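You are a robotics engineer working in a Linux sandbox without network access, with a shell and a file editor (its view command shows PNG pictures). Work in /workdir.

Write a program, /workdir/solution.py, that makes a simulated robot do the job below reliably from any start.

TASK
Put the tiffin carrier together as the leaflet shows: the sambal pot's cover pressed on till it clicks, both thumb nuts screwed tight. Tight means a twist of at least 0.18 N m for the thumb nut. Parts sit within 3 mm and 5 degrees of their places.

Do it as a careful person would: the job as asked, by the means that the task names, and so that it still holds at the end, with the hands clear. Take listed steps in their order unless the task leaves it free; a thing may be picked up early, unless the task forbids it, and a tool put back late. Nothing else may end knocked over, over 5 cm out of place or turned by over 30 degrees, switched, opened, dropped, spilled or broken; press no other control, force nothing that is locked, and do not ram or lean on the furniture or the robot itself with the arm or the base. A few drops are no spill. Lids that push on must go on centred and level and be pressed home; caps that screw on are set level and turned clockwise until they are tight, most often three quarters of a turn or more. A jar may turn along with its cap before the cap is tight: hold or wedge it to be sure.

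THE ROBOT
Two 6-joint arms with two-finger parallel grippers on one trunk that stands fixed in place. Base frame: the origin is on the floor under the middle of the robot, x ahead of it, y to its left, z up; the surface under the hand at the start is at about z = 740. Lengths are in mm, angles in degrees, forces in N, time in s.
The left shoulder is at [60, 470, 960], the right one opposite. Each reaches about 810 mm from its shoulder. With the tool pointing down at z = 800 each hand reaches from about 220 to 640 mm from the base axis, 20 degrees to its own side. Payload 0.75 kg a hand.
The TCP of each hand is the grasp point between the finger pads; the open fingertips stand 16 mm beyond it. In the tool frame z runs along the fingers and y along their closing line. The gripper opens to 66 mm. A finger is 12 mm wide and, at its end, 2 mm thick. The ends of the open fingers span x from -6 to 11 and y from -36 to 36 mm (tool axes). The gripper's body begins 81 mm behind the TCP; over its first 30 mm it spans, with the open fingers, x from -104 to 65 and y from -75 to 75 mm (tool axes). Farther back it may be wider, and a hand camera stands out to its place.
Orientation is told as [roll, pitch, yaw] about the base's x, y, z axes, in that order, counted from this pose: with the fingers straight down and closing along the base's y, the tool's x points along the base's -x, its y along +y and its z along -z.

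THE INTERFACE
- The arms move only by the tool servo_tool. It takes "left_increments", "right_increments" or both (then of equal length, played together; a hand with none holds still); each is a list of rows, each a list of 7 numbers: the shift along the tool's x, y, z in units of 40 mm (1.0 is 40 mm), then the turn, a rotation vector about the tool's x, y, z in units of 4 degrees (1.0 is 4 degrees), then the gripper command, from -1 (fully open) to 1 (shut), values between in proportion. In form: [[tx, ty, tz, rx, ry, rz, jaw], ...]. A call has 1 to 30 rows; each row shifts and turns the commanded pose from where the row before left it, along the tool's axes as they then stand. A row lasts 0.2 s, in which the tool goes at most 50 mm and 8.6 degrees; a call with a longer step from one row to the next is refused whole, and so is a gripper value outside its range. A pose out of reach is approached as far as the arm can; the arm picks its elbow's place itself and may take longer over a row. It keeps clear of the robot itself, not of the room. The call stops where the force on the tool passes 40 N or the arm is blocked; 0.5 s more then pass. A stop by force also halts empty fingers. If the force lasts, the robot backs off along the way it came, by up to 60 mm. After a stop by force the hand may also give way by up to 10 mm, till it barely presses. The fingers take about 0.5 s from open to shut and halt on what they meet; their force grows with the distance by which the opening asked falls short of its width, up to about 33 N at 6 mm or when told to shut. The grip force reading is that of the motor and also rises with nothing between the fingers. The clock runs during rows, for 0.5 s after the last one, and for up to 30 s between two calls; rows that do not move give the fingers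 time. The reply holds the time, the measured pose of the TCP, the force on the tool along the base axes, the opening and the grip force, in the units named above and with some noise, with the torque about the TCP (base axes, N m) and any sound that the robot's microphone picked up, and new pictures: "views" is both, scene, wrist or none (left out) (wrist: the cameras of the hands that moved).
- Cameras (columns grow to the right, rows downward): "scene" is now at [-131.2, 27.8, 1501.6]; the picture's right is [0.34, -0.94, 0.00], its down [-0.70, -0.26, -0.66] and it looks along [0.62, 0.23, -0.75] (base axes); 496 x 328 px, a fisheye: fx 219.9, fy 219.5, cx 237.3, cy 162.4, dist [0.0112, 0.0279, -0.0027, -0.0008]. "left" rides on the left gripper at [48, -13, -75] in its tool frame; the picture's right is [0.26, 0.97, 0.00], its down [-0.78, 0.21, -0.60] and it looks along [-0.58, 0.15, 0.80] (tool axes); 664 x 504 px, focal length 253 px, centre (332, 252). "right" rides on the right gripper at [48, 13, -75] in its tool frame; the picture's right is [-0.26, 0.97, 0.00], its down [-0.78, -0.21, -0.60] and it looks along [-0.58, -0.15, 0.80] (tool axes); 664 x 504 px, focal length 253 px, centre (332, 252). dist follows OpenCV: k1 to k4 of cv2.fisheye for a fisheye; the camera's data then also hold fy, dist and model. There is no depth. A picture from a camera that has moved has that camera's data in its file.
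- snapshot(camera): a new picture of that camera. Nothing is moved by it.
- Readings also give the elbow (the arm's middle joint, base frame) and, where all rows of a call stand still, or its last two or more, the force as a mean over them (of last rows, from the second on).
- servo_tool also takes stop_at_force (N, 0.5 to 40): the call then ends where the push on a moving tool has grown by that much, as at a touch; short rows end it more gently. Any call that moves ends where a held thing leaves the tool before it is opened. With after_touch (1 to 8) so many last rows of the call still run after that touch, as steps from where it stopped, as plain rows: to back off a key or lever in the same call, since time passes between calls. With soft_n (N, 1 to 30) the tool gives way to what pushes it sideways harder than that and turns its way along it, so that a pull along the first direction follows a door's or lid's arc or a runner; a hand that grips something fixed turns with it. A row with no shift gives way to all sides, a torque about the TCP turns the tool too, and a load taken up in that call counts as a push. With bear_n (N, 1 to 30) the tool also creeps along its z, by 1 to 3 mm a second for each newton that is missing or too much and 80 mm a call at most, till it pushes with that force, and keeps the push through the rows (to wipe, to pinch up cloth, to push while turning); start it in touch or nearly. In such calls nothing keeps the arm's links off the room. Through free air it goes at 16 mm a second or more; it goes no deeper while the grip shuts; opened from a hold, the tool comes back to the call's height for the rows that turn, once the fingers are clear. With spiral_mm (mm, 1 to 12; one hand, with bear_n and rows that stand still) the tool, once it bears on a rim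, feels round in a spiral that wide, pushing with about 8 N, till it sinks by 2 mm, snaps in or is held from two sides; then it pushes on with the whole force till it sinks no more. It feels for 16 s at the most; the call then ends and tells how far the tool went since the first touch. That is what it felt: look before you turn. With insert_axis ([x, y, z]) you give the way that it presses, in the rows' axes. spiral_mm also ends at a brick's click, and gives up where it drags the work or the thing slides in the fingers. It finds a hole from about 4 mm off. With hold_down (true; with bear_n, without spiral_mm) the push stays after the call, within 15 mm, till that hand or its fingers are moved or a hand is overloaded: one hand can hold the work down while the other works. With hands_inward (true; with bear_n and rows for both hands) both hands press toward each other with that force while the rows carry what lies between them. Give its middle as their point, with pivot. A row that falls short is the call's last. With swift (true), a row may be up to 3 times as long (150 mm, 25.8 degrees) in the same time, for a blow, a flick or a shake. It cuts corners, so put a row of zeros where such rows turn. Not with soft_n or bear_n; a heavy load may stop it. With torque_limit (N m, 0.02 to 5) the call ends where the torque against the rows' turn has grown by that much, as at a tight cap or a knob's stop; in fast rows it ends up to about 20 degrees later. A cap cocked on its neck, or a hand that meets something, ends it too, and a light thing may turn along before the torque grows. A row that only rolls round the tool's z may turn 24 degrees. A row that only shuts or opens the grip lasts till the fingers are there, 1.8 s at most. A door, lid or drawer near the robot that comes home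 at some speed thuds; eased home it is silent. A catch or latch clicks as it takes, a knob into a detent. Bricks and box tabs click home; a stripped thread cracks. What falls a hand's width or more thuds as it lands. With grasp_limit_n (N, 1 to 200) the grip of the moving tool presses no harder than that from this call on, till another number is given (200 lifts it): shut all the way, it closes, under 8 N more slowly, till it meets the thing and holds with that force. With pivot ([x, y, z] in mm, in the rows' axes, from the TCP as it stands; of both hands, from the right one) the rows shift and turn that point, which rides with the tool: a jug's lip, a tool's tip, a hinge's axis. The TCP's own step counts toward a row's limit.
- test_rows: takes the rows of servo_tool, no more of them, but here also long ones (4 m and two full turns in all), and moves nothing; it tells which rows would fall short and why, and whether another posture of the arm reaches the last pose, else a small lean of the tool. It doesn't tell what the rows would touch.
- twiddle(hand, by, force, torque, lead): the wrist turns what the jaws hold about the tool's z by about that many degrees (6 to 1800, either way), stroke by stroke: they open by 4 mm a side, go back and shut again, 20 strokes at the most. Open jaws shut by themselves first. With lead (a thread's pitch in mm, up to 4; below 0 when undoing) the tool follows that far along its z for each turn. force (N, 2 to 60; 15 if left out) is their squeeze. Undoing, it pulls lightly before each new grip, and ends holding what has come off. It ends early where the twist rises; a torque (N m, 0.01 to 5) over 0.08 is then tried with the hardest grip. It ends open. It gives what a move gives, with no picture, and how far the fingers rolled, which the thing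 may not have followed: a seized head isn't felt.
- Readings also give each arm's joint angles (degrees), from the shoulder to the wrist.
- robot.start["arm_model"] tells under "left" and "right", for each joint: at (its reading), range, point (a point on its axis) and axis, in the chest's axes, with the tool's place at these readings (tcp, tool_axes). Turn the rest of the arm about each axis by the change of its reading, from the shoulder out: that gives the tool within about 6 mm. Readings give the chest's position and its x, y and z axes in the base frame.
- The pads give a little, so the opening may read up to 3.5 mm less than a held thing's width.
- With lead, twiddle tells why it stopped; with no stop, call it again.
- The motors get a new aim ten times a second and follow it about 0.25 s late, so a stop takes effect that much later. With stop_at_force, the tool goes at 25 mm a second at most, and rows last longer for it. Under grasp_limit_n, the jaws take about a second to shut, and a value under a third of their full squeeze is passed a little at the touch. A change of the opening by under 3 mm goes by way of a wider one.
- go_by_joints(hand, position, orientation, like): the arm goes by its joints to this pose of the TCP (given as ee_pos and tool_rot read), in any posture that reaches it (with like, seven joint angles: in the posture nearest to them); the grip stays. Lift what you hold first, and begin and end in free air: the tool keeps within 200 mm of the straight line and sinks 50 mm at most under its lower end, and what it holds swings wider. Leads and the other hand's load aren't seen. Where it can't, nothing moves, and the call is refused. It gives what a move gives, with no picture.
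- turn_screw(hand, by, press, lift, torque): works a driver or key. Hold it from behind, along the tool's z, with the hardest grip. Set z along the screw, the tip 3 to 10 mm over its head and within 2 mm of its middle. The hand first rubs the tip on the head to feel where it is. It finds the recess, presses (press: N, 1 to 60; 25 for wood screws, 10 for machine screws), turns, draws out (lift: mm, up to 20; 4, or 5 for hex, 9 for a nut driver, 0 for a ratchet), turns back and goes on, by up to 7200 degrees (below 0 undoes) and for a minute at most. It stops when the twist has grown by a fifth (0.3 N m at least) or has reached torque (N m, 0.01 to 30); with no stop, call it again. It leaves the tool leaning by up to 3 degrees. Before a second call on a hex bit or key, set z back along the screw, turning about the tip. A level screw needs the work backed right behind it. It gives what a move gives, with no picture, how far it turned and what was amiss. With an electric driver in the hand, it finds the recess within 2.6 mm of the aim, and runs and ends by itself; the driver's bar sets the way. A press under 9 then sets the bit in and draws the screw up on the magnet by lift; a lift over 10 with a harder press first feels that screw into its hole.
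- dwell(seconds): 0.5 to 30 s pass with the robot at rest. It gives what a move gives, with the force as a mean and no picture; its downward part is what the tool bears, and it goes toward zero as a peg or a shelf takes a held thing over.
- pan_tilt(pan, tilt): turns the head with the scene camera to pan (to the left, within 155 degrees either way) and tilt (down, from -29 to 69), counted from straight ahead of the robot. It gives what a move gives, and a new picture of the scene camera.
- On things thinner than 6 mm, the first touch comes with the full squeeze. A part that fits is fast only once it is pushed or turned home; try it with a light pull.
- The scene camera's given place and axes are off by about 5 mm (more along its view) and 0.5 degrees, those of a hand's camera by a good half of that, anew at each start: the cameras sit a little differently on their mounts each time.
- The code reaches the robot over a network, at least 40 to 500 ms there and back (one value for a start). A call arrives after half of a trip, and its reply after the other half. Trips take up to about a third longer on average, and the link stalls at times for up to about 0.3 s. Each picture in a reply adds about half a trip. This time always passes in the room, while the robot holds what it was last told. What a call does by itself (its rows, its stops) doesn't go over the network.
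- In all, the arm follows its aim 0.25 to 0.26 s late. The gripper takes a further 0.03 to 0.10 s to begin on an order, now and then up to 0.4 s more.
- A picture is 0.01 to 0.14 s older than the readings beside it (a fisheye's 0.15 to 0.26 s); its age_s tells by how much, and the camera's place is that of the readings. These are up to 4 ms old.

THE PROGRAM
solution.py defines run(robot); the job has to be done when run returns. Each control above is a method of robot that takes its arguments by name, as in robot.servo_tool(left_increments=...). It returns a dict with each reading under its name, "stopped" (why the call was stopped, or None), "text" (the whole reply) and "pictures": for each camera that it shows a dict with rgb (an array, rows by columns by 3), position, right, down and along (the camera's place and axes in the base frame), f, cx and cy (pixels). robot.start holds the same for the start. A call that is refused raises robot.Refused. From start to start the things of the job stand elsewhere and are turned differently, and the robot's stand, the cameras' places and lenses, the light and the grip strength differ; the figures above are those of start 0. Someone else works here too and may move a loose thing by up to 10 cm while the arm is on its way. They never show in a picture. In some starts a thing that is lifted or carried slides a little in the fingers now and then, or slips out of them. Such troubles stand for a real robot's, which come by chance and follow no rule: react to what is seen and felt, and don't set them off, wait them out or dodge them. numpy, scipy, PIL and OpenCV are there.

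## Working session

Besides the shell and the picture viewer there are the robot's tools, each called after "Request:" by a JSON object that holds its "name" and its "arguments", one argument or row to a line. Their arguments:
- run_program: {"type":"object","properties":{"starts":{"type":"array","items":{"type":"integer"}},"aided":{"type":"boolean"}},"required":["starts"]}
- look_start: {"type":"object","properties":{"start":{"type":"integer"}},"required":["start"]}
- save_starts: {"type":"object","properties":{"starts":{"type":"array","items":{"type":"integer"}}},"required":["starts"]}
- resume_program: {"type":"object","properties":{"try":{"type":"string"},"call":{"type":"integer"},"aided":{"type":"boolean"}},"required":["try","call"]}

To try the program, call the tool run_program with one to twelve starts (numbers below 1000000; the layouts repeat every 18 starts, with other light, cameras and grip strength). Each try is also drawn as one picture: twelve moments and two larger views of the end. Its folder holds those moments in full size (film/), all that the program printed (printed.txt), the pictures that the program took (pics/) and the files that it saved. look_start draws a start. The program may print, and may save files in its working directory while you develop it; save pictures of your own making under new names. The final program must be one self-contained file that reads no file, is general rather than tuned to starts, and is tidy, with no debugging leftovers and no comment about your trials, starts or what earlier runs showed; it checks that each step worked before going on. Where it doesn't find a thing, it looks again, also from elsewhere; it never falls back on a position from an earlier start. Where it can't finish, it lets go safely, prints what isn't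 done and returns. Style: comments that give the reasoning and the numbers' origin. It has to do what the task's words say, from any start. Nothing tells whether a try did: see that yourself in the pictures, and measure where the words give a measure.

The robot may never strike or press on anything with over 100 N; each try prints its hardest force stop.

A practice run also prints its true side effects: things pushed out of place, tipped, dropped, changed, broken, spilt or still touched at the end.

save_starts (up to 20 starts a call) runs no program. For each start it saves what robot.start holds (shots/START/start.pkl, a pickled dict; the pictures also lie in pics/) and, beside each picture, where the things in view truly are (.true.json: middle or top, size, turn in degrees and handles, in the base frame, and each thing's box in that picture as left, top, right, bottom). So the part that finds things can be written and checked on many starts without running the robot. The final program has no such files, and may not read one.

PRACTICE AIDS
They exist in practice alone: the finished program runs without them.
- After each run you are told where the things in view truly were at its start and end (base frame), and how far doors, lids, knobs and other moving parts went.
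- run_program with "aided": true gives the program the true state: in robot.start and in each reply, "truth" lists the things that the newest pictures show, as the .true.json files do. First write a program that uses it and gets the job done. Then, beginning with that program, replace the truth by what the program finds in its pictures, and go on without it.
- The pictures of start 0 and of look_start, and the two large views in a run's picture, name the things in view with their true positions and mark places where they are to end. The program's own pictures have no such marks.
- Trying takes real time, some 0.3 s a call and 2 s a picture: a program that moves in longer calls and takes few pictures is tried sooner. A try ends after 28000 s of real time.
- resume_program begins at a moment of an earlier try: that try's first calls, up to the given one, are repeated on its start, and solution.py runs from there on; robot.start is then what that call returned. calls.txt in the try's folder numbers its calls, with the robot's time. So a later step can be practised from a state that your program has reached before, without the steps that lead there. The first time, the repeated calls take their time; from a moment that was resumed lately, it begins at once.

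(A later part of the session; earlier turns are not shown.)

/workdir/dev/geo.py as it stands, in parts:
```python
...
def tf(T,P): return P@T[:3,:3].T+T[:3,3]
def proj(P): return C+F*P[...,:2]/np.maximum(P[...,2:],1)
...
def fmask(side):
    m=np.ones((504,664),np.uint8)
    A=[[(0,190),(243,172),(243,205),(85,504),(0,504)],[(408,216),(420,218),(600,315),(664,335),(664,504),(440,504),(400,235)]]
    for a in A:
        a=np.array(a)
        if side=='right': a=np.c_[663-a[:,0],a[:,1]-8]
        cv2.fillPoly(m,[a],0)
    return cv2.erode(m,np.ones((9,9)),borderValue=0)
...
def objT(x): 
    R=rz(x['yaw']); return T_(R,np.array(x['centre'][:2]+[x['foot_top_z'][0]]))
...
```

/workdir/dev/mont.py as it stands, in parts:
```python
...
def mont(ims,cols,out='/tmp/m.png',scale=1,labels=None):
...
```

```bash
cd /workdir; cat dev/geo.py dev/mods.py dev/cal.py; cat /tmp/c4.py; cat solution.py
```

```text
"""dev: parametric multi-view edge fitting to measure parts"""
from kin import *
from mont import mont
from scipy.optimize import least_squares
F=252.8; C=np.array([331.5,251.5])
def se3(v): return T_(Rot.from_rotvec(v[3:]).as_matrix(),v[:3])
def tf(T,P): return P@T[:3,:3].T+T[:3,3]
def proj(P): return C+F*P[...,:2]/np.maximum(P[...,2:],1)
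def ring(cx,cy,z,r,n=40,a0=0,a1=360,pol=0):
    a=np.radians(a0+(a1-a0)*(np.arange(n)+.5)/n); o=np.c_[np.cos(a),np.sin(a),0*a]
    return np.c_[[cx,cy,z]+r*o,np.c_[-o[:,1],o[:,0],0*a],o,np.full(n,pol)]
def line(a,b,n=8,out=(0,0,1),pol=0):
    a=np.array(a,float);b=np.array(b,float); t=((np.arange(n)+.5)/n)[:,None]; d=(b-a)/np.linalg.norm(b-a)
    return np.c_[a+(b-a)*t,np.tile(d,(n,1)),np.tile(out,(n,1)),np.full(n,pol)]
def tube(a,b,r,eye,n=8,pol=0):
    a=np.array(a,float);b=np.array(b,float); d=(b-a)/np.linalg.norm(b-a); v=eye-a; v=v-d*(v@d); L=np.linalg.norm(v); v/=L; u=np.cross(d,v)
    c=min(r/L,.999); out=[]
    for s in (1,-1):
        o=c*v+s*np.sqrt(1-c*c)*u; out.append(line(a+r*o,b+r*o,n,o,pol))
    return np.vstack(out)
def hidden(P,eye,walls=(),plates=(),boxes=(),eps=.6):
    D=eye-P; L=np.linalg.norm(D,axis=1); D=D/L[:,None]; h=np.zeros(len(P),bool)
    for cx,cy,r,z0,z1 in walls:
        o=P[:,:2]-[cx,cy]; a=(D[:,:2]**2).sum(1)+1e-12; b=(o*D[:,:2]).sum(1); q=b*b-a*((o*o).sum(1)-r*r); s=np.sqrt(np.maximum(q,0))
        for t in ((-b-s)/a,(-b+s)/a):
            z=P[:,2]+t*D[:,2]; h|=(q>0)&(t>eps)&(t<L)&(z>z0)&(z<z1)
    for cx,cy,z,r0,r1 in plates:
        t=(z-P[:,2])/(D[:,2]+1e-12); rr=np.linalg.norm(P[:,:2]+t[:,None]*D[:,:2]-[cx,cy],axis=1); h|=(t>eps)&(t<L)&(rr>r0)&(rr<r1)
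    for lo,hi in boxes:
        t0=(np.array(lo)-P)/(D+1e-12);t1=(np.array(hi)-P)/(D+1e-12); a=np.minimum(t0,t1).max(1); b=np.maximum(t0,t1).min(1); h|=(b>np.maximum(a,0)+eps)&(a<L)
    return h
def samp(im,xy): 
    sh=xy.shape[:-1]; xy=xy.reshape(sh[0],-1,2).astype(np.float32); return cv2.remap(im,xy[...,0],xy[...,1],cv2.INTER_LINEAR,borderMode=cv2.BORDER_REPLICATE).reshape(*sh,-1)
def img2(E,T):
    Pc=tf(T,E[:,:3]); u=proj(Pc); t=proj(tf(T,E[:,:3]+.2*E[:,3:6]))-u; t/=np.linalg.norm(t,axis=1)[:,None]+1e-9; n=np.c_[-t[:,1],t[:,0]]
    o=proj(tf(T,E[:,:3]+.2*E[:,6:9]))-u; n*=np.where((o*n).sum(1)<0,-1,1)[:,None]
    return u,t,n,Pc[:,2]
def search(im,u,t,n,pol,w):
    s=np.arange(-w-1,w+1.01,.5); pr=samp(im,u[:,None,None]+s[None,:,None,None]*n[:,None,None]+np.array([-1,0,1.])[None,None,:,None]*t[:,None,None]).mean(2)
    g=pr[:,2:]-pr[:,:-2]; m=np.linalg.norm(g,axis=2); lum=g.sum(2); m=np.where(pol[:,None]*lum<0,0,m); s=s[1:-1]
    pk=(m[:,1:-1]>=m[:,2:])&(m[:,1:-1]>m[:,:-2]); sc=np.where(pk,np.sqrt(m[:,1:-1])*np.exp(-.5*(s[1:-1]/w)**2),0); k=sc.argmax(1)+1; i=np.arange(len(u))
    a,b,c=m[i,k-1],m[i,k],m[i,k+1]; d=s[k]+.5*np.clip(.5*(a-c)/(a-2*b+c-1e-9),-1,1)
    return d,np.where(sc.max(1)>0,b,0)
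def fmask(side):
    m=np.ones((504,664),np.uint8)
    A=[[(0,190),(243,172),(243,205),(85,504),(0,504)],[(408,216),(420,218),(600,315),(664,335),(664,504),(440,504),(400,235)]]
    for a in A:
        a=np.array(a)
        if side=='right': a=np.c_[663-a[:,0],a[:,1]-8]
        cv2.fillPoly(m,[a],0)
    return cv2.erode(m,np.ones((9,9)),borderValue=0)
def prep(rgb): return cv2.GaussianBlur(255*(rgb.astype(np.float32)/255)**.8,(0,0),.7)
def visible(E,T,occ,mask):
    eye=inv(T)[:3,3]; u,t,n,z=img2(E,T); ui=np.round(u).astype(int); ins=(ui[:,0]>=0)&(ui[:,0]<664)&(ui[:,1]>=0)&(ui[:,1]<504)&(z>5)
    v=ins.copy(); v[ins]=mask[ui[ins,1],ui[ins,0]]>0
    return v&~hidden(E[:,:3],eye,*occ)
def coarse(im,model,p,T,mask,rng=40):
    E,occ=model(p,inv(T)[:3,3]); E=E[~hidden(E[:,:3],inv(T)[:3,3],*occ)]
    g=cv2.GaussianBlur(im,(0,0),1.5); gx=cv2.Sobel(g,-1,1,0)/8; gy=cv2.Sobel(g,-1,0,1)/8
    best=(-1,T)
    for sc in (.9,.95,1,1.05,1.1):
      for ro in (-4,0,4):
        T1=T.copy(); T1[:3,3]*=sc; T1[:3,:3]=T1[:3,:3]@rz(ro)
        for ax in np.arange(-8,8.1,.7):
            for ay in np.arange(-8,8.1,.7):
                T2=T_(rx(ax)@ry(ay),[0,0,0])@T1
                if ax==-8 and ay==-8: _,t,n,_=img2(E,T1)
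                u=proj(tf(T2,E[:,:3])); ui=np.clip(np.round(u).astype(int),0,[663,503]); 
                v=gx[ui[:,1],ui[:,0]]*n[:,:1]+gy[ui[:,1],ui[:,0]]*n[:,1:]; m=np.linalg.norm(v,axis=1)*(v.sum(1)*E[:,9]>=0)*mask[ui[:,1],ui[:,0]]
                s=np.sqrt(m).sum()
                if s>best[0]: best=(s,T2)
    return best[1]
def fit(views,model,p,free,ws=(5,4,3,2,2,1.5,1.5),prior=None):
    """views: dict(im,mask,T) T=cam<-obj"""
    p=dict(p)
    for it,w in enumerate(ws):
        fr=free if it>=2 else []
        obs=[]
        for v in views:
            eye=inv(v['T'])[:3,3]; E,occ=model(p,eye); vis=visible(E,v['T'],occ,v['mask']); u,t,n,z=img2(E,v['T'])
            d,m=search(v['im'],u,t,n,E[:,9],w); vis&=m>2.5; obs.append((vis,u+d[:,None]*n,n,np.minimum(m/12,1)**.5)); v['obs']=obs[-1]
        def res(x):
            q=dict(p); q.update(zip(fr,x[:len(fr)])); r=[.05*(x[:len(fr)]-[p[k] for k in fr])]
            for i,(v,(vis,y,n,wt)) in enumerate(zip(views,obs)):
                dx=x[len(fr)+6*i:][:6]; T=v['T']@se3(dx); E,_=model(q,inv(T)[:3,3]); r.append((wt*((proj(tf(T,E[:,:3]))-y)*n).sum(1))[vis]); r.append(dx*[.02,.02,.02,2,2,2])
            return np.concatenate(r)
        s=least_squares(res,np.r_[[p[k] for k in fr],np.zeros(6*len(views))],loss='cauchy',f_scale=max(.3,w/5),x_scale='jac',max_nfev=10)
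        p.update(zip(fr,s.x[:len(fr)]))
        for i,v in enumerate(views): v['T']=v['T']@se3(s.x[len(fr)+6*i:][:6])
    cov=np.linalg.pinv(s.jac.T@s.jac)*.1
    print('rms',np.median(np.abs(s.fun))*1.48,' '.join('%s=%.2f(%.2f)'%(k,p[k],np.sqrt(cov[i,i])) for i,k in enumerate(free)))
    return p
def draw(v,model,p,S=3,pad=12):
    E,occ=model(p,inv(v['T'])[:3,3]); vis=visible(E,v['T'],occ,v['mask']); u=proj(tf(v['T'],E[:,:3]))[vis]
    lo=np.maximum(u.min(0).astype(int)-pad,0); hi=np.minimum(u.max(0).astype(int)+pad,[664,504]); S=620/(hi-lo).max()
    im=cv2.resize((255*(v['rgb'][lo[1]:hi[1],lo[0]:hi[0]]/255.)**.7).astype(np.uint8),None,fx=S,fy=S,interpolation=cv2.INTER_CUBIC)
    for x in (u-lo+.5)*S-.5: cv2.circle(im,tuple(np.round(x*16).astype(int)),20,(255,0,255),-1,cv2.LINE_AA,4)
    return im
def objT(x): 
    R=rz(x['yaw']); return T_(R,np.array(x['centre'][:2]+[x['foot_top_z'][0]]))
def mkview(s,name,k=0):
    x=[t for t in s['truth'] if t['name']==name][k]; O=objT(x)
    return dict(rgb=s['pic']['rgb'],im=prep(s['pic']['rgb']),mask=fmask(s['side']),T=inv(campose(s['pic']))@O,O=O,s=s)
def err(v):
    Ct=v['O']@inv(v['T']); Cr=campose(v['s']['pic']); Tt=Ct@inv(Cr)@v['s']['T']
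    return np.r_[Tt[:3,3]-v['s']['T'][:3,3],Rot.from_matrix(Ct[:3,:3]@Cr[:3,:3].T).as_rotvec(degrees=True)]
def torus(rc,zc,a,b,eye,n=60,side=1,pol=0):
    """silhouette of a ring with elliptic section (a radial, b vertical); side=+1 outer, -1 inner"""
    E=ring(0,0,zc,rc,n,pol=pol); v=eye-E[:,:3]; vr=(v*E[:,6:9]).sum(1); vz=v[:,2]
    nr,nz=side*vz,-side*vr; k=np.sqrt((a*nr)**2+(b*nz)**2)
    E[:,:3]+=E[:,6:9]*(a*a*nr/k)[:,None]; E[:,2]+=b*b*nz/k
    return E
def band(r,zn,zf,eye,n=60,pol=0,c=(0,0)):
    """ring whose height is zn on the side facing the eye and zf on the far side"""
    E=ring(c[0],c[1],0,r,n,pol=pol); near=((eye-E[:,:3])*E[:,6:9]).sum(1)>0; E[:,2]=np.where(near,zn,zf); return E
from geo import *
def eyes(z,ew=7):
    E=[]
    for s in (1,-1):
        E+=[ring(s*69,0,z,9.55,24,*((-125,125) if s>0 else (55,305)),pol=-1),ring(s*69,0,z,3.97,20,pol=1)]
        for t in (1,-1): E.append(line([s*56,t*ew,z],[s*61,t*ew,z],4,(0,t,0),-1))
    return E
def tier(p,eye):
    E=[band(52.3,51,48.7,eye,80,-1),band(55,48.8,51,eye,80),ring(0,0,7.8,52.25,40),ring(0,0,5.8,54.5,40),tube([0,0,10],[0,0,42],54.5,eye)]+eyes(47.4)
    return np.vstack(E),([(0,0,53.5,7,47)],[(0,0,49.5,53,54),(0,0,7,0,53)],[])
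def lid(p,eye):
    E=[ring(0,0,9.1,55.1,60,pol=-1),ring(0,0,9.4,10.05,20,pol=1),tube([0,0,10],[0,0,23],10.05,eye,4,1)]+eyes(10.5)
    return np.vstack(E),([(0,0,9.3,9.4,24)],[(0,0,24,0,9)],[])
def coarse2(v,model,p={},rng=8,step=.8):
    im,mask,T=v['im'],v['mask'],v['T']
    E,occ=model(p,inv(T)[:3,3]); E=E[~hidden(E[:,:3],inv(T)[:3,3],*occ)][::2]
    g=cv2.GaussianBlur(im,(0,0),1.5); gx=cv2.Sobel(g,-1,1,0)/8*mask[...,None]; gy=cv2.Sobel(g,-1,0,1)/8*mask[...,None]
    a=np.arange(-rng,rng+.01,step); A=np.stack(np.meshgrid(a,a,[0.]),-1).reshape(-1,3); Rs=Rot.from_rotvec(A,degrees=True).as_matrix()
    best=(-1,T)
    for sc in (.94,1,1.06):
      for ro in (-4,0,4):
        T1=T.copy(); T1[:3,3]*=sc; T1[:3,:3]=T1[:3,:3]@rz(ro); _,t,n,_=img2(E,T1)
        u=proj(np.einsum('kij,nj->kni',Rs,tf(T1,E[:,:3]))); ui=np.clip(np.round(u).astype(int),0,[663,503])
        w=gx[ui[...,1],ui[...,0]]*n[:,:1]+gy[ui[...,1],ui[...,0]]*n[:,1:]; s=np.sqrt(np.linalg.norm(w,axis=2)*(w.sum(2)*E[:,9]>=0)).sum(1); k=s.argmax()
        if s[k]>best[0]: best=(s[k],T_(Rs[k],[0,0,0])@T1)
    v['T']=best[1]
def posefit(v,model,p={},ws=(6,4,3,2,2,1.5,1.5)):
    for w in ws:
        T=v['T']; E,occ=model(p,inv(T)[:3,3]); E=E[visible(E,T,occ,v['mask'])]; u,t,n,z=img2(E,T); d,m=search(v['im'],u,t,n,E[:,9],w); wt=np.minimum(m/12,1)*(m>2.5)
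        Jm=np.array([((proj(tf(T@se3(e*1e-4),E[:,:3]))-u)*n).sum(1)/1e-4 for e in np.eye(6)]).T; x=np.zeros(6)
        for k in range(5):
            W=wt/(1+((d-Jm@x)/max(.3,w/(2+k)))**2); Hs=Jm.T@(Jm*W[:,None])+np.diag([1e-3]*3+[5]*3); x=np.linalg.solve(Hs,Jm.T@(W*d))
        v['T']=T@se3(x)
    v['H']=Hs/.1; v['inl']=np.mean((np.abs(d-Jm@x)<.7)&(m>2.5)); v['rms']=1.48*np.median(np.abs(d-Jm@x)[m>2.5])
import sys; sys.path.insert(0,'/workdir/dev')
from mods import *
def grav(side,q):
    T,P,A=fk(side,q,True); w=P[3]; e=P[2]; s=P[1]
    ms=[(0.79,s+(e-s)*.69,1),(0.32,e+(w-e)*.35,2),(0.41,e+(w-e)*.84,3),(.3,w+T[:3,2]*55,4),(.75,w+T[:3,2]*105+T[:3,0]*-20,5)]
    tau=np.zeros(6)
    for m,c,k in ms:
        for j in range(k+1): tau[j]+=A[j]@np.cross(c-P[j],[0,0,-9.81*m])/1000
    return tau
def lg(T): return np.r_[T[:3,3],Rot.from_matrix(T[:3,:3]).as_rotvec()]
def calib(D,side,terms,show=False):
    names=sorted({d['name'] for d in D})
    for d in D:
        d['q']=ik(side,d['T']); d['tau']=grav(side,d['q']); d['X']=inv(d['T'])@d['cam']; d['lag']=ik(side,d['cmd'])-d['q']
        S=np.linalg.inv(d['H'])+np.diag([.2**2]*3+[.001**2]*3); d['L']=np.linalg.cholesky(np.linalg.inv(S)).T
    pri=np.r_[[2]*6,[2]*3,[.005]*3,[1 if 'flex' in terms else 1e-6]*6,[1 if 'back' in terms else 1e-6]*6,[1 if 'lag' in terms else 1e-6]*6,[5 if 'geo' in terms else 1e-6]*3,[.02 if 'geo' in terms else 1e-6]*3,[.05 if 'gain' in terms else 1e-6]*6,np.tile([.4,.4,.4,.003,.003,.006],len(names))]
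    def pred(x,d):
        q=d['q']+x[:6]+x[12:18]*d['tau']+x[18:24]*np.tanh(d['tau']/.03)+x[24:30]*np.tanh(d['lag']/.2)+x[36:42]*np.degrees(np.sin(np.radians(d['q'])))
        B=T_(np.eye(3),SH[side]); k=42+6*names.index(d['name'])
        return inv(B@se3(x[30:36])@inv(B)@fk(side,q)@d['X']@se3(x[6:12]))@d['O']@se3(x[k:k+6])
    def res(z): 
        x=z*pri; return np.concatenate([d['L']@lg(inv(d['Tco'])@pred(x,d)) for d in D]+[z])
    s=least_squares(res,np.zeros(len(pri)),loss='soft_l1',f_scale=2,max_nfev=15); x=s.x*pri
    R=np.array([lg(inv(d['Tco'])@pred(x,d)) for d in D]); R[:,3:]*=57.3
    print(side,terms,'cost %.0f'%s.cost,'n',len(D),'rms',R.std(0))
    print('   dq',x[:6],'cam',x[6:9],x[9:12]*57.3,*[f'{n} {x[k:k+6]}' for n,k in (('flex',12),('back',18),('lag',24),('geo',30),('gain',36)) if n in terms])
    if show:
        for d,r in zip(D,R): print(d['i'],np.round(d['q']),d['tau'],r)
    return x
if __name__=='__main__':
  A=pickle.load(open('/tmp/fit_005_start2.pkl','rb'))
  for side in ['left','right']:
    D=[d for d in A if d['side']==side and d['kind']=='rand' and d['inl']>.7]
    for terms in [[],['flex'],['flex','back'],['flex','back','lag'],['flex','geo'],['flex','gain']]: calib(D,side,terms)
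import sys; sys.path.insert(0,'/workdir/dev')
from cal import *
def calibrate(run,its=2):
    S=pickle.load(open(f'runs/{run}/log.pkl','rb'))['shots']; X={'left':np.zeros(60),'right':np.zeros(60)}
    S=[s for s in S if s.get('kind','rand') in('rand',)]
    def cam(s): return fk(s['side'],ik(s['side'],s['T'])+X[s['side']][:6])@inv(s['T'])@campose(s['pic'])@se3(X[s['side']][6:12])
    for it in range(its):
        D=[]
        for i,s in enumerate(S):
            for name in ['green tiffin tier','yellow tiffin tier','pink tiffin tier','tiffin lid']:
                if name not in [t['name'] for t in s['truth']]: continue
                if it==0 and name!=s['name']: continue
                v=mkview(s,name); m=lid if 'lid' in name else tier; v['T']=inv(cam(s))@v['O']
                E,occ=m({},inv(v['T'])[:3,3]); vis=visible(E,v['T'],occ,v['mask'])
                if vis.mean()<.45 or np.linalg.norm(v['T'][:3,3])>330: continue
                coarse2(v,m,rng=8 if it==0 else 1.2,step=.8 if it==0 else .3) if it==0 else None; posefit(v,m,ws=(6,4,3,2,2,1.5,1.5)[it*1:])
                if v['inl']>.72: D.append(dict(i=i,side=s['side'],name=name,Tco=v['T'],H=v['H'],O=v['O'],T=s['T'],cmd=s['cmd'],cam=campose(s['pic'])))
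        for side in X: X[side]=calib([d for d in D if d['side']==side],side,[])
    for s in S: s['C']=cam(s)
    pickle.dump(S,open(f'/tmp/S_{run}.pkl','wb'))
for r in sys.argv[1:]: calibrate(r)
import sys; sys.path.insert(0,'/workdir/dev')
from kin import *
def run(robot):
    t0=time.time(); rng=np.random.default_rng(1)
    H={s:Hand(robot,s) for s in ['left','right']}
    shots=[]
    def shot(h,name,kind):
        r=h.snap(); shots.append(dict(side=h.side,name=name,kind=kind,pic=r['pictures'][h.side],T=h.T,cmd=h.cmd.copy(),truth=r['truth'],last={k:v for k,v in h.last.items() if k not in('pictures','truth','text')}))
    for s,h in H.items(): h.go(T_(R0,[330,330 if s=='left' else -330,1020]))
    truth={}
    for x in robot.start['truth']: truth.setdefault(x['name'],x)
    fr=np.array(truth['tiffin frame']['centre'][:2])
    def safe(T):
        P=np.array([[0,36,16],[0,-36,16],[-104,0,-90],[65,0,-70],[0,75,-81],[0,-75,-81],[0,0,-200],[-104,0,-130]])@T[:3,:3].T+T[:3,3]
        return P[:,2].min()>815 and P[:,0].max()<620 and np.all((np.linalg.norm(P[:,:2]-fr,axis=1)>130)|(P[:,2]>930))
    plan={'left':['green tiffin tier','yellow tiffin tier','pink tiffin tier'],'right':['pink tiffin tier','tiffin lid']}
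    for s,h in H.items():
        for name in plan[s]:
            c=np.array(truth[name]['centre']); az=np.degrees(np.arctan2(*(c-SH[s])[[1,0]])); Ts=[]
            for k in range(3000):
                yaw=rng.uniform(-110,110); a=rng.uniform(0,2*np.pi); tl=rng.choice([0,15,30])
                R=Rot.from_rotvec(tl*np.array([np.cos(a),np.sin(a),0]),degrees=True).as_matrix()@rz(az+yaw)@R0; ray=R@h.cam[:3,:3]@[0,-.5,1]
                cz=rng.uniform(930,1040); cp=c+ray*(cz-c[2])/ray[2]
                T=T_(R,cp-R@h.cam[:3,3]); q=ik(s,T)
                if ok(q,6) and q[4]>25 and q[2]>-65 and safe(T) and -ray[2]/np.linalg.norm(ray)>.75: Ts.append((yaw,T))
                if len(Ts)==9: break
            Ts.sort(key=lambda x:x[0]*(1 if len(shots)%2 else -1))
            for i,(y,T) in enumerate(Ts):
                q0=ik(s,h.cmd); q=ik(s,T)
                if not all(safe(fk(s,q0+(q-q0)*t)) for t in np.linspace(0,1,10)):
                    qm=(q0+q)/2; qm[1]-=15
                    if not all(safe(fk(s,a+(b-a)*t)) for a,b in ((q0,qm),(qm,q)) for t in np.linspace(0,1,10)): continue
                    h.goq(qm)
                h.goq(q,wait=2); shot(h,name,'rand')
            print(name,len(shots),time.time()-t0)
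        # small steps
        name='green tiffin tier' if s=='left' else 'tiffin lid'
        c=np.array(truth[name]['centre']); T=T_(rz(-45 if s=='left' else 45)@R0,c+[0,0,130]); T[:3,3]+=T[:3,:3]@[-25,0,0]
        U=T.copy(); U[2,3]=1000; h.goq(ik(s,U)); h.go(T)
        for i in range(4): h.go(h.cmd); print('still',h.T[:3,3]-h.cmd[:3,3],R2rpy(h.T[:3,:3]),h.last[s+'_wrist_force'])
        for ax in range(3):
            for d in [1.5]*3+[-1.5]*6+[1.5]*3:
                T=h.cmd.copy(); T[ax,3]+=d; h.go(T); a=h.T[:3,3]; h.go(T); print(ax,d,h.T[:3,3]-h.cmd[:3,3],h.T[:3,3]-a,ik(s,h.T)-ik(s,h.cmd),h.last[s+'_wrist_force'])
                if s=='left': shot(h,name,'step')
        h.go(U); h.goq(ik(s,T_(R0,[330,330 if s=='left' else -330,1020])))
    L,Rr=H['left'],H['right']
    L.goq(ik('left',T_(R0,[330,130,1000])))
    T=T_(rz(90)@rpy2R([0,-70,0]),[330,-40,1050]); print(ik('right',T)); Rr.goq(ik('right',T),wait=2)
    for yaw,jaw in [(0,-1),(0,1),(-45,-1),(-90,-1),(-90,1),(-180,-1)]:
        L.jaw=jaw; L.goq(ik('left',T_(rz(yaw+.01*jaw)@R0,[330,130,1000])),wait=4); shot(Rr,'grip','grip'); shots[-1]['other']=L.T; shot(L,'grip','self')
    print('time',time.time()-t0)
    pickle.dump(dict(shots=shots,log={s:h.log for s,h in H.items()}),open('log.pkl','wb'))
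```

View /workdir/start0/pics/000_scene.png

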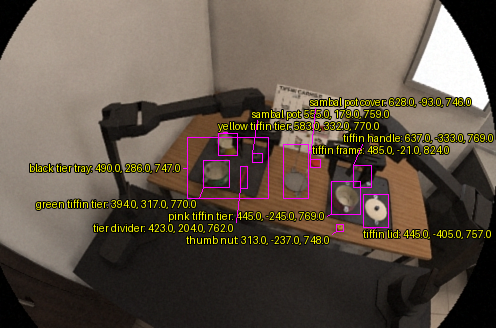

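```bash
cd /workdir; ls /tmp/*.pkl; python3 - <<'E'
import sys; sys.path.insert(0,'dev')
from mods import *
for r in ['004_start4','005_start2','005_start13']:
    S=pickle.load(open(f'/tmp/S_{r}.pkl','rb'))
    print(r,len(S))
    tr={}
    for s in S:
        for t in s['truth']: tr[(t['name'],tuple(t['centre']))]=t
    for t in tr.values(): print('  ',t)
    print([ (s['side'][0],s['name'][:8]) for s in S])
E
```

```text
/tmp/S_004_start4.pkl
/tmp/S_005_start13.pkl
/tmp/S_005_start2.pkl
/tmp/Vt.pkl
/tmp/X2.pkl
/tmp/fit_005_start13.pkl
/tmp/fit_005_start2.pkl
004_start4 19
   {'name': 'tiffin frame', 'centre': [431.0, -37.0, 824.0], 'size': [160.0, 110.0, 169.0], 'yaw': -75.0, 'tilt': 0, 'foot_top_z': [740.0, 909.0]}
   {'name': 'green tiffin tier', 'centre': [364.0, 316.0, 769.0], 'size': [157.0, 110.0, 51.0], 'yaw': -82.0, 'tilt': 0, 'foot_top_z': [744.0, 795.0]}
   {'name': 'yellow tiffin tier', 'centre': [507.0, 315.0, 769.0], 'size': [157.0, 110.0, 51.0], 'yaw': 100.0, 'tilt': 0, 'foot_top_z': [744.0, 795.0]}
   {'name': 'pink tiffin tier', 'centre': [403.0, -237.0, 769.0], 'size': [157.0, 110.0, 51.0], 'yaw': 178.0, 'tilt': 0, 'foot_top_z': [744.0, 795.0]}
   {'name': 'tier divider', 'centre': [386.0, 178.0, 762.0], 'size': [3.0, 101.0, 37.0], 'yaw': -82.0, 'tilt': 0, 'foot_top_z': [744.0, 781.0]}
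   {'name': 'sambal pot', 'centre': [485.0, 166.0, 759.0], 'size': [44.0, 44.0, 30.0], 'yaw': 35.0, 'tilt': 0, 'foot_top_z': [744.0, 774.0]}
   {'name': 'tiffin lid', 'centre': [438.0, -416.0, 757.0], 'size': [157.0, 110.0, 26.0], 'yaw': 70.0, 'tilt': 0, 'foot_top_z': [744.0, 771.0]}
   {'name': 'tiffin handle', 'centre': [604.0, -440.0, 769.0], 'size': [157.0, 18.0, 53.0], 'yaw': 137.0, 'tilt': 2, 'foot_top_z': [740.0, 798.0]}
   {'name': 'sambal pot cover', 'centre': [581.0, -197.0, 750.0], 'size': [50.0, 50.0, 12.0], 'yaw': 160.0, 'tilt': 0, 'foot_top_z': [744.0, 755.0]}
   {'name': 'thumb nut', 'centre': [329.0, 130.0, 752.0], 'size': [26.0, 26.0, 16.0], 'yaw': 94.0, 'tilt': 0, 'foot_top_z': [744.0, 760.0]}
   {'name': 'thumb nut', 'centre': [323.0, -106.0, 748.0], 'size': [26.0, 26.0, 16.0], 'yaw': 155.0, 'tilt': 0, 'foot_top_z': [740.0, 756.0]}
   {'name': 'black tier tray', 'centre': [445.0, 267.0, 747.0], 'size': [320.0, 300.0, 14.0], 'yaw': -82.0, 'tilt': 0, 'foot_top_z': [740.0, 754.0]}
   {'name': 'black lid tray', 'centre': [456.0, -324.0, 745.0], 'size': [320.0, 300.0, 11.0], 'yaw': -92.0, 'tilt': 0, 'foot_top_z': [740.0, 751.0]}
   {'name': 'tiffin leaflet', 'centre': [731.0, -53.0, 873.0], 'size': [420.0, 193.0, 265.0], 'yaw': -91.0, 'tilt': 0, 'foot_top_z': [740.0, 1005.0]}
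[('l', 'green ti'), ('l', 'green ti'), ('l', 'green ti'), ('l', 'yellow t'), ('l', 'yellow t'), ('l', 'yellow t'), ('l', 'tier div'), ('l', 'sambal p'), ('l', 'tiffin f'), ('r', 'tiffin l'), ('r', 'tiffin l'), ('r', 'tiffin l'), ('r', 'tiffin h'), ('r', 'tiffin h'), ('r', 'tiffin h'), ('r', 'tiffin f'), ('r', 'tiffin f'), ('r', 'tiffin f'), ('r', 'tiffin f')]
005_start2 45
   {'name': 'tiffin frame', 'centre': [496.0, 44.0, 824.0], 'size': [160.0, 110.0, 169.0], 'yaw': -92.0, 'tilt': 0, 'foot_top_z': [740.0, 909.0]}
   {'name': 'green tiffin tier', 'centre': [391.0, 407.0, 769.0], 'size': [157.0, 110.0, 51.0], 'yaw': -90.0, 'tilt': 0, 'foot_top_z': [744.0, 795.0]}
   {'name': 'yellow tiffin tier', 'centre': [555.0, 368.0, 769.0], 'size': [157.0, 110.0, 51.0], 'yaw': 167.0, 'tilt': 0, 'foot_top_z': [744.0, 795.0]}
   {'name': 'pink tiffin tier', 'centre': [332.0, 46.0, 765.0], 'size': [157.0, 110.0, 51.0], 'yaw': 120.0, 'tilt': 0, 'foot_top_z': [740.0, 791.0]}
   {'name': 'tier divider', 'centre': [394.0, 267.0, 762.0], 'size': [3.0, 101.0, 37.0], 'yaw': -90.0, 'tilt': 0, 'foot_top_z': [744.0, 781.0]}
   {'name': 'sambal pot', 'centre': [341.0, 218.0, 759.0], 'size': [44.0, 44.0, 30.0], 'yaw': 177.0, 'tilt': 0, 'foot_top_z': [744.0, 774.0]}
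   {'name': 'tiffin lid', 'centre': [438.0, -351.0, 757.0], 'size': [157.0, 110.0, 26.0], 'yaw': -179.0, 'tilt': 0, 'foot_top_z': [744.0, 769.0]}
   {'name': 'tiffin handle', 'centre': [682.0, -347.0, 766.0], 'size': [157.0, 18.0, 53.0], 'yaw': -86.0, 'tilt': 0, 'foot_top_z': [740.0, 793.0]}
   {'name': 'sambal pot cover', 'centre': [608.0, -338.0, 750.0], 'size': [50.0, 50.0, 12.0], 'yaw': -127.0, 'tilt': 0, 'foot_top_z': [744.0, 755.0]}
   {'name': 'thumb nut', 'centre': [624.0, -39.0, 748.0], 'size': [26.0, 26.0, 16.0], 'yaw': -26.0, 'tilt': 0, 'foot_top_z': [740.0, 756.0]}
   {'name': 'thumb nut', 'centre': [361.0, -207.0, 752.0], 'size': [26.0, 26.0, 16.0], 'yaw': 92.0, 'tilt': 0, 'foot_top_z': [744.0, 760.0]}
   {'name': 'black tier tray', 'centre': [464.0, 347.0, 747.0], 'size': [320.0, 300.0, 14.0], 'yaw': -90.0, 'tilt': 0, 'foot_top_z': [740.0, 754.0]}
   {'name': 'black lid tray', 'centre': [492.0, -275.0, 745.0], 'size': [320.0, 300.0, 11.0], 'yaw': -89.0, 'tilt': 0, 'foot_top_z': [740.0, 751.0]}
   {'name': 'tiffin leaflet', 'centre': [780.0, -4.0, 873.0], 'size': [420.0, 193.0, 265.0], 'yaw': -86.0, 'tilt': 0, 'foot_top_z': [740.0, 1005.0]}
[('l', 'green ti'), ('l', 'green ti'), ('l', 'green ti'), ('l', 'green ti'), ('l', 'green ti'), ('l', 'green ti'), ('l', 'green ti'), ('l', 'green ti'), ('l', 'green ti'), ('l', 'yellow t'), ('l', 'yellow t'), ('l', 'yellow t'), ('l', 'yellow t'), ('l', 'yellow t'), ('l', 'yellow t'), ('l', 'yellow t'), ('l', 'yellow t'), ('l', 'yellow t'), ('l', 'pink tif'), ('l', 'pink tif'), ('l', 'pink tif'), ('l', 'pink tif'), ('l', 'pink tif'), ('l', 'pink tif'), ('l', 'pink tif'), ('l', 'pink tif'), ('l', 'pink tif'), ('r', 'pink tif'), ('r', 'pink tif'), ('r', 'pink tif'), ('r', 'pink tif'), ('r', 'pink tif'), ('r', 'pink tif'), ('r',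 'pink tif'), ('r', 'pink tif'), ('r', 'pink tif'), ('r', 'tiffin l'), ('r', 'tiffin l'), ('r', 'tiffin l'), ('r', 'tiffin l'), ('r', 'tiffin l'), ('r', 'tiffin l'), ('r', 'tiffin l'), ('r', 'tiffin l'), ('r', 'tiffin l')]
005_start13 43
   {'name': 'tiffin frame', 'centre': [366.0, 72.0, 824.0], 'size': [160.0, 110.0, 169.0], 'yaw': -3.0, 'tilt': 0, 'foot_top_z': [740.0, 909.0]}
   {'name': 'green tiffin tier', 'centre': [377.0, 410.0, 769.0], 'size': [157.0, 110.0, 51.0], 'yaw': -90.0, 'tilt': 0, 'foot_top_z': [744.0, 795.0]}
   {'name': 'yellow tiffin tier', 'centre': [523.0, 410.0, 769.0], 'size': [157.0, 110.0, 51.0], 'yaw': -90.0, 'tilt': 0, 'foot_top_z': [744.0, 795.0]}
   {'name': 'pink tiffin tier', 'centre': [377.0, -123.0, 769.0], 'size': [157.0, 110.0, 51.0], 'yaw': -179.0, 'tilt': 0, 'foot_top_z': [744.0, 795.0]}
   {'name': 'tier divider', 'centre': [380.0, 270.0, 762.0], 'size': [3.0, 101.0, 37.0], 'yaw': -90.0, 'tilt': 0, 'foot_top_z': [744.0, 781.0]}
   {'name': 'sambal pot', 'centre': [277.0, 286.0, 755.0], 'size': [44.0, 44.0, 30.0], 'yaw': 44.0, 'tilt': 0, 'foot_top_z': [740.0, 770.0]}
   {'name': 'tiffin lid', 'centre': [373.0, -303.0, 757.0], 'size': [157.0, 110.0, 26.0], 'yaw': -11.0, 'tilt': 0, 'foot_top_z': [744.0, 769.0]}
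   {'name': 'tiffin handle', 'centre': [556.0, -350.0, 769.0], 'size': [157.0, 18.0, 53.0], 'yaw': 0.0, 'tilt': 2, 'foot_top_z': [740.0, 798.0]}
   {'name': 'sambal pot cover', 'centre': [685.0, -228.0, 746.0], 'size': [50.0, 50.0, 12.0], 'yaw': -19.0, 'tilt': 0, 'foot_top_z': [740.0, 751.0]}
   {'name': 'thumb nut', 'centre': [565.0, 87.0, 748.0], 'size': [26.0, 26.0, 16.0], 'yaw': -31.0, 'tilt': 0, 'foot_top_z': [740.0, 756.0]}
   {'name': 'black tier tray', 'centre': [450.0, 350.0, 747.0], 'size': [320.0, 300.0, 14.0], 'yaw': -90.0, 'tilt': 0, 'foot_top_z': [740.0, 754.0]}
   {'name': 'black lid tray', 'centre': [433.0, -207.0, 745.0], 'size': [320.0, 300.0, 11.0], 'yaw': -89.0, 'tilt': 0, 'foot_top_z': [740.0, 751.0]}
   {'name': 'thumb nut', 'centre': [669.0, 321.0, 748.0], 'size': [26.0, 26.0, 16.0], 'yaw': -122.0, 'tilt': 0, 'foot_top_z': [740.0, 756.0]}
   {'name': 'tiffin leaflet', 'centre': [719.0, 70.0, 873.0], 'size': [420.0, 193.0, 265.0], 'yaw': -90.0, 'tilt': 0, 'foot_top_z': [740.0, 1005.0]}
[('l', 'green ti'), ('l', 'green ti'), ('l', 'green ti'), ('l', 'green ti'), ('l', 'green ti'), ('l', 'green ti'), ('l', 'green ti'), ('l', 'green ti'), ('l', 'green ti'), ('l', 'yellow t'), ('l', 'yellow t'), ('l', 'yellow t'), ('l', 'yellow t'), ('l', 'yellow t'), ('l', 'yellow t'), ('l', 'yellow t'), ('l', 'yellow t'), ('l', 'yellow t'), ('l', 'pink tif'), ('l', 'pink tif'), ('l', 'pink tif'), ('l', 'pink tif'), ('l', 'pink tif'), ('l', 'pink tif'), ('l', 'pink tif'), ('r', 'pink tif'), ('r', 'pink tif'), ('r', 'pink tif'), ('r', 'pink tif'), ('r', 'pink tif'), ('r', 'pink tif'), ('r', 'pink tif'), ('r', 'pink tif'), ('r', 'pink tif'), ('r', 'tiffin l'), ('r', 'tiffin l'), ('r', 'tiffin l'), ('r', 'tiffin l'), ('r', 'tiffin l'), ('r', 'tiffin l'), ('r', 'tiffin l'),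 ('r', 'tiffin l'), ('r', 'tiffin l')]
```

```bash
cd /workdir; cat > /tmp/crop.py <<'E'
import sys; sys.path.insert(0,'/workdir/dev')
from mods import *
def loadall():
    A=[]
    for r in ['004_start4','005_start2','005_start13']:
        S=pickle.load(open(f'/tmp/S_{r}.pkl','rb'))
        for s in S: s['run']=r
        A+=S
    return A
def crops(A,name,n=12,maxd=1e9):
    out=[]
    for s in A:
        for t in s['truth']:
            if t['name']!=name: continue
            O=objT(t); T=inv(s['C'])@O; sz=np.array(t['size'])
            B=np.array([[x,y,z] for x in(-.5,.5) for y in (-.5,.5) for z in (0,1)])*sz
            P=tf(T,B)
            if P[:,2].min()<20: continue
            u=proj(P); c=u.mean(0).astype(int)
            if u.min()<-5 or u[:,0].max()>670 or u[:,1].max()>510 or not fmask(s['side'])[c[1],c[0]]: continue
            out.append((np.linalg.norm(T[:3,3]),s,T,u,O))
    out.sort(key=lambda x:x[0]); return out[:n]
def cropim(s,u,size=330,pad=8):
    lo=np.maximum(u.min(0).astype(int)-pad,0); hi=np.minimum(u.max(0).astype(int)+pad,[664,504]); S=size/(hi-lo).max()
    return cv2.resize((255*(s['pic']['rgb'][lo[1]:hi[1],lo[0]:hi[0]]/255.)**.7).astype(np.uint8),None,fx=S,fy=S,interpolation=cv2.INTER_CUBIC)
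if __name__=='__main__':
    A=loadall(); ims=[];lab=[]
    for name in sys.argv[2:]:
        for d,s,T,u,O in crops(A,name,int(sys.argv[1])): ims.append(cropim(s,u)[::-1,::-1]); lab.append('%s %.0f'%(s['run'][4:],d))
    mont(ims,4,labels=lab)
E
python3 /tmp/crop.py 4 'thumb nut' 'sambal pot' 'sambal pot cover' 'tier divider'
```

```text
(no output)
```

View /tmp/m.png

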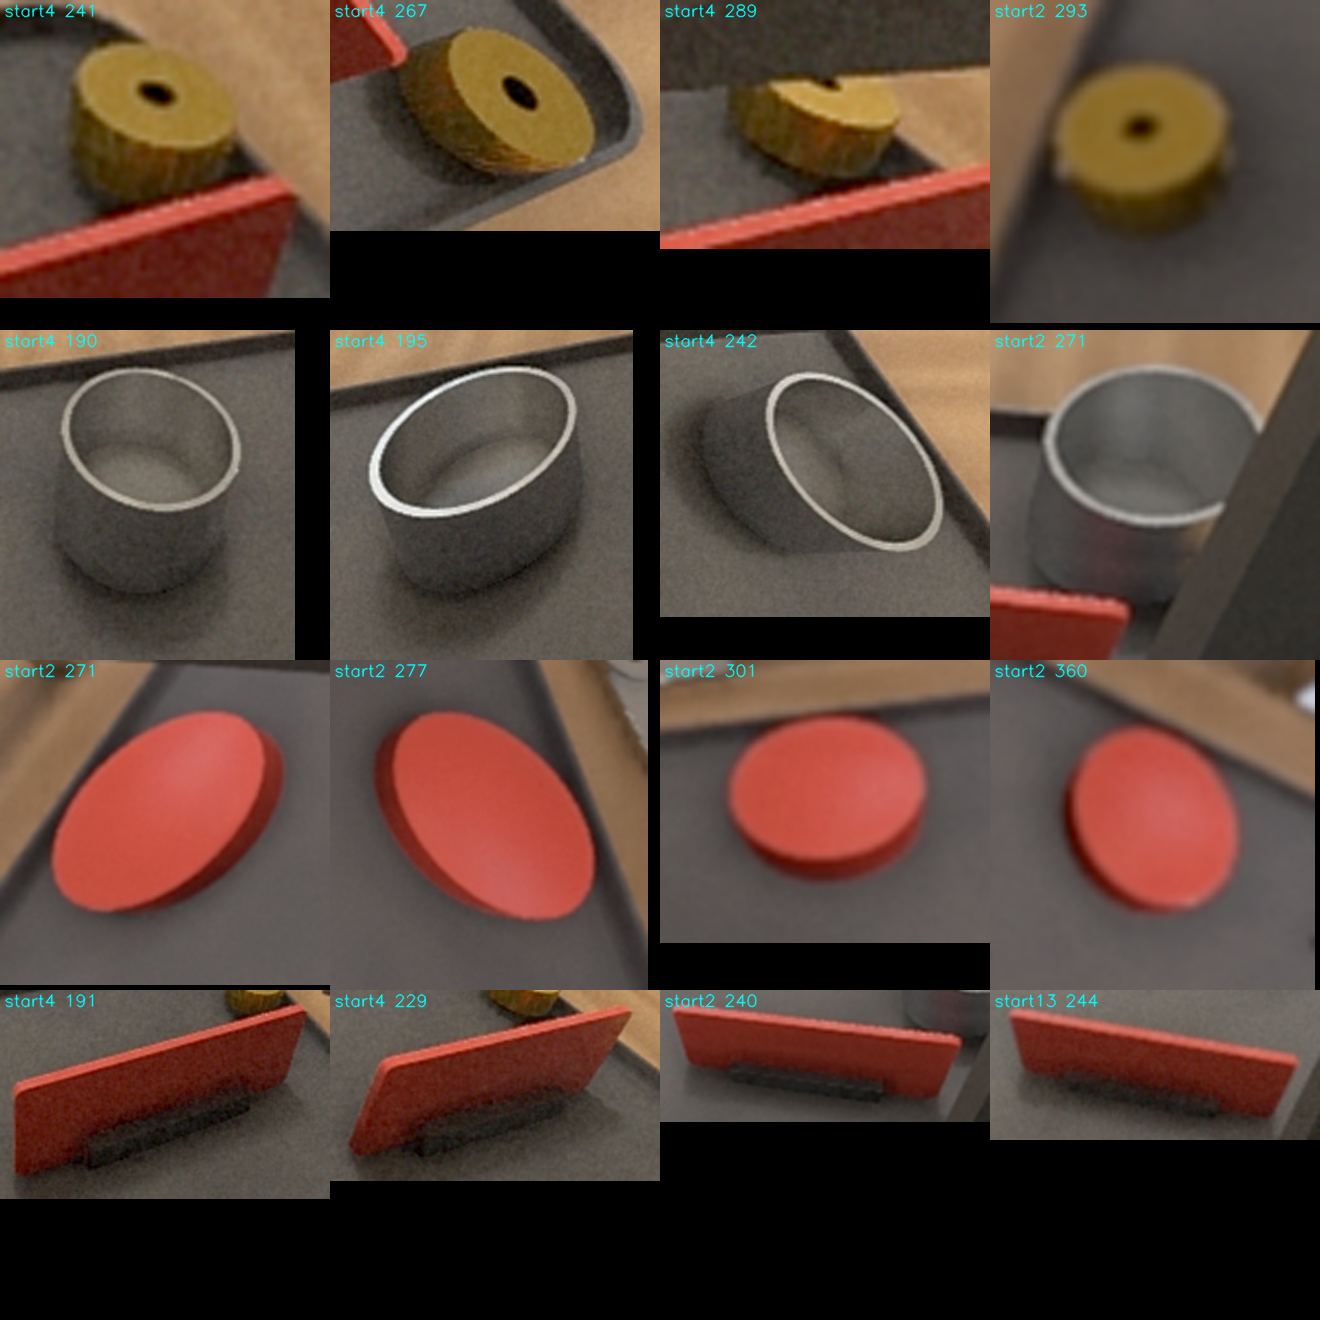

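```bash
cd /workdir; cat > /tmp/c5.py <<'E'
sys_argv=__import__('sys').argv
exec(open('/tmp/crop.py').read().split("if __name__")[0])
A=loadall(); ims=[];lab=[]
for name,n in [('tiffin handle',6),('tiffin frame',6)]:
    for d,s,T,u,O in crops(A,name,n): ims.append(cropim(s,u,480)[::-1,::-1]); lab.append('%s %.0f'%(s['run'][4:],d))
mont(ims,3,labels=lab)
E
python3 /tmp/c5.py
```

```text
(no output)
```

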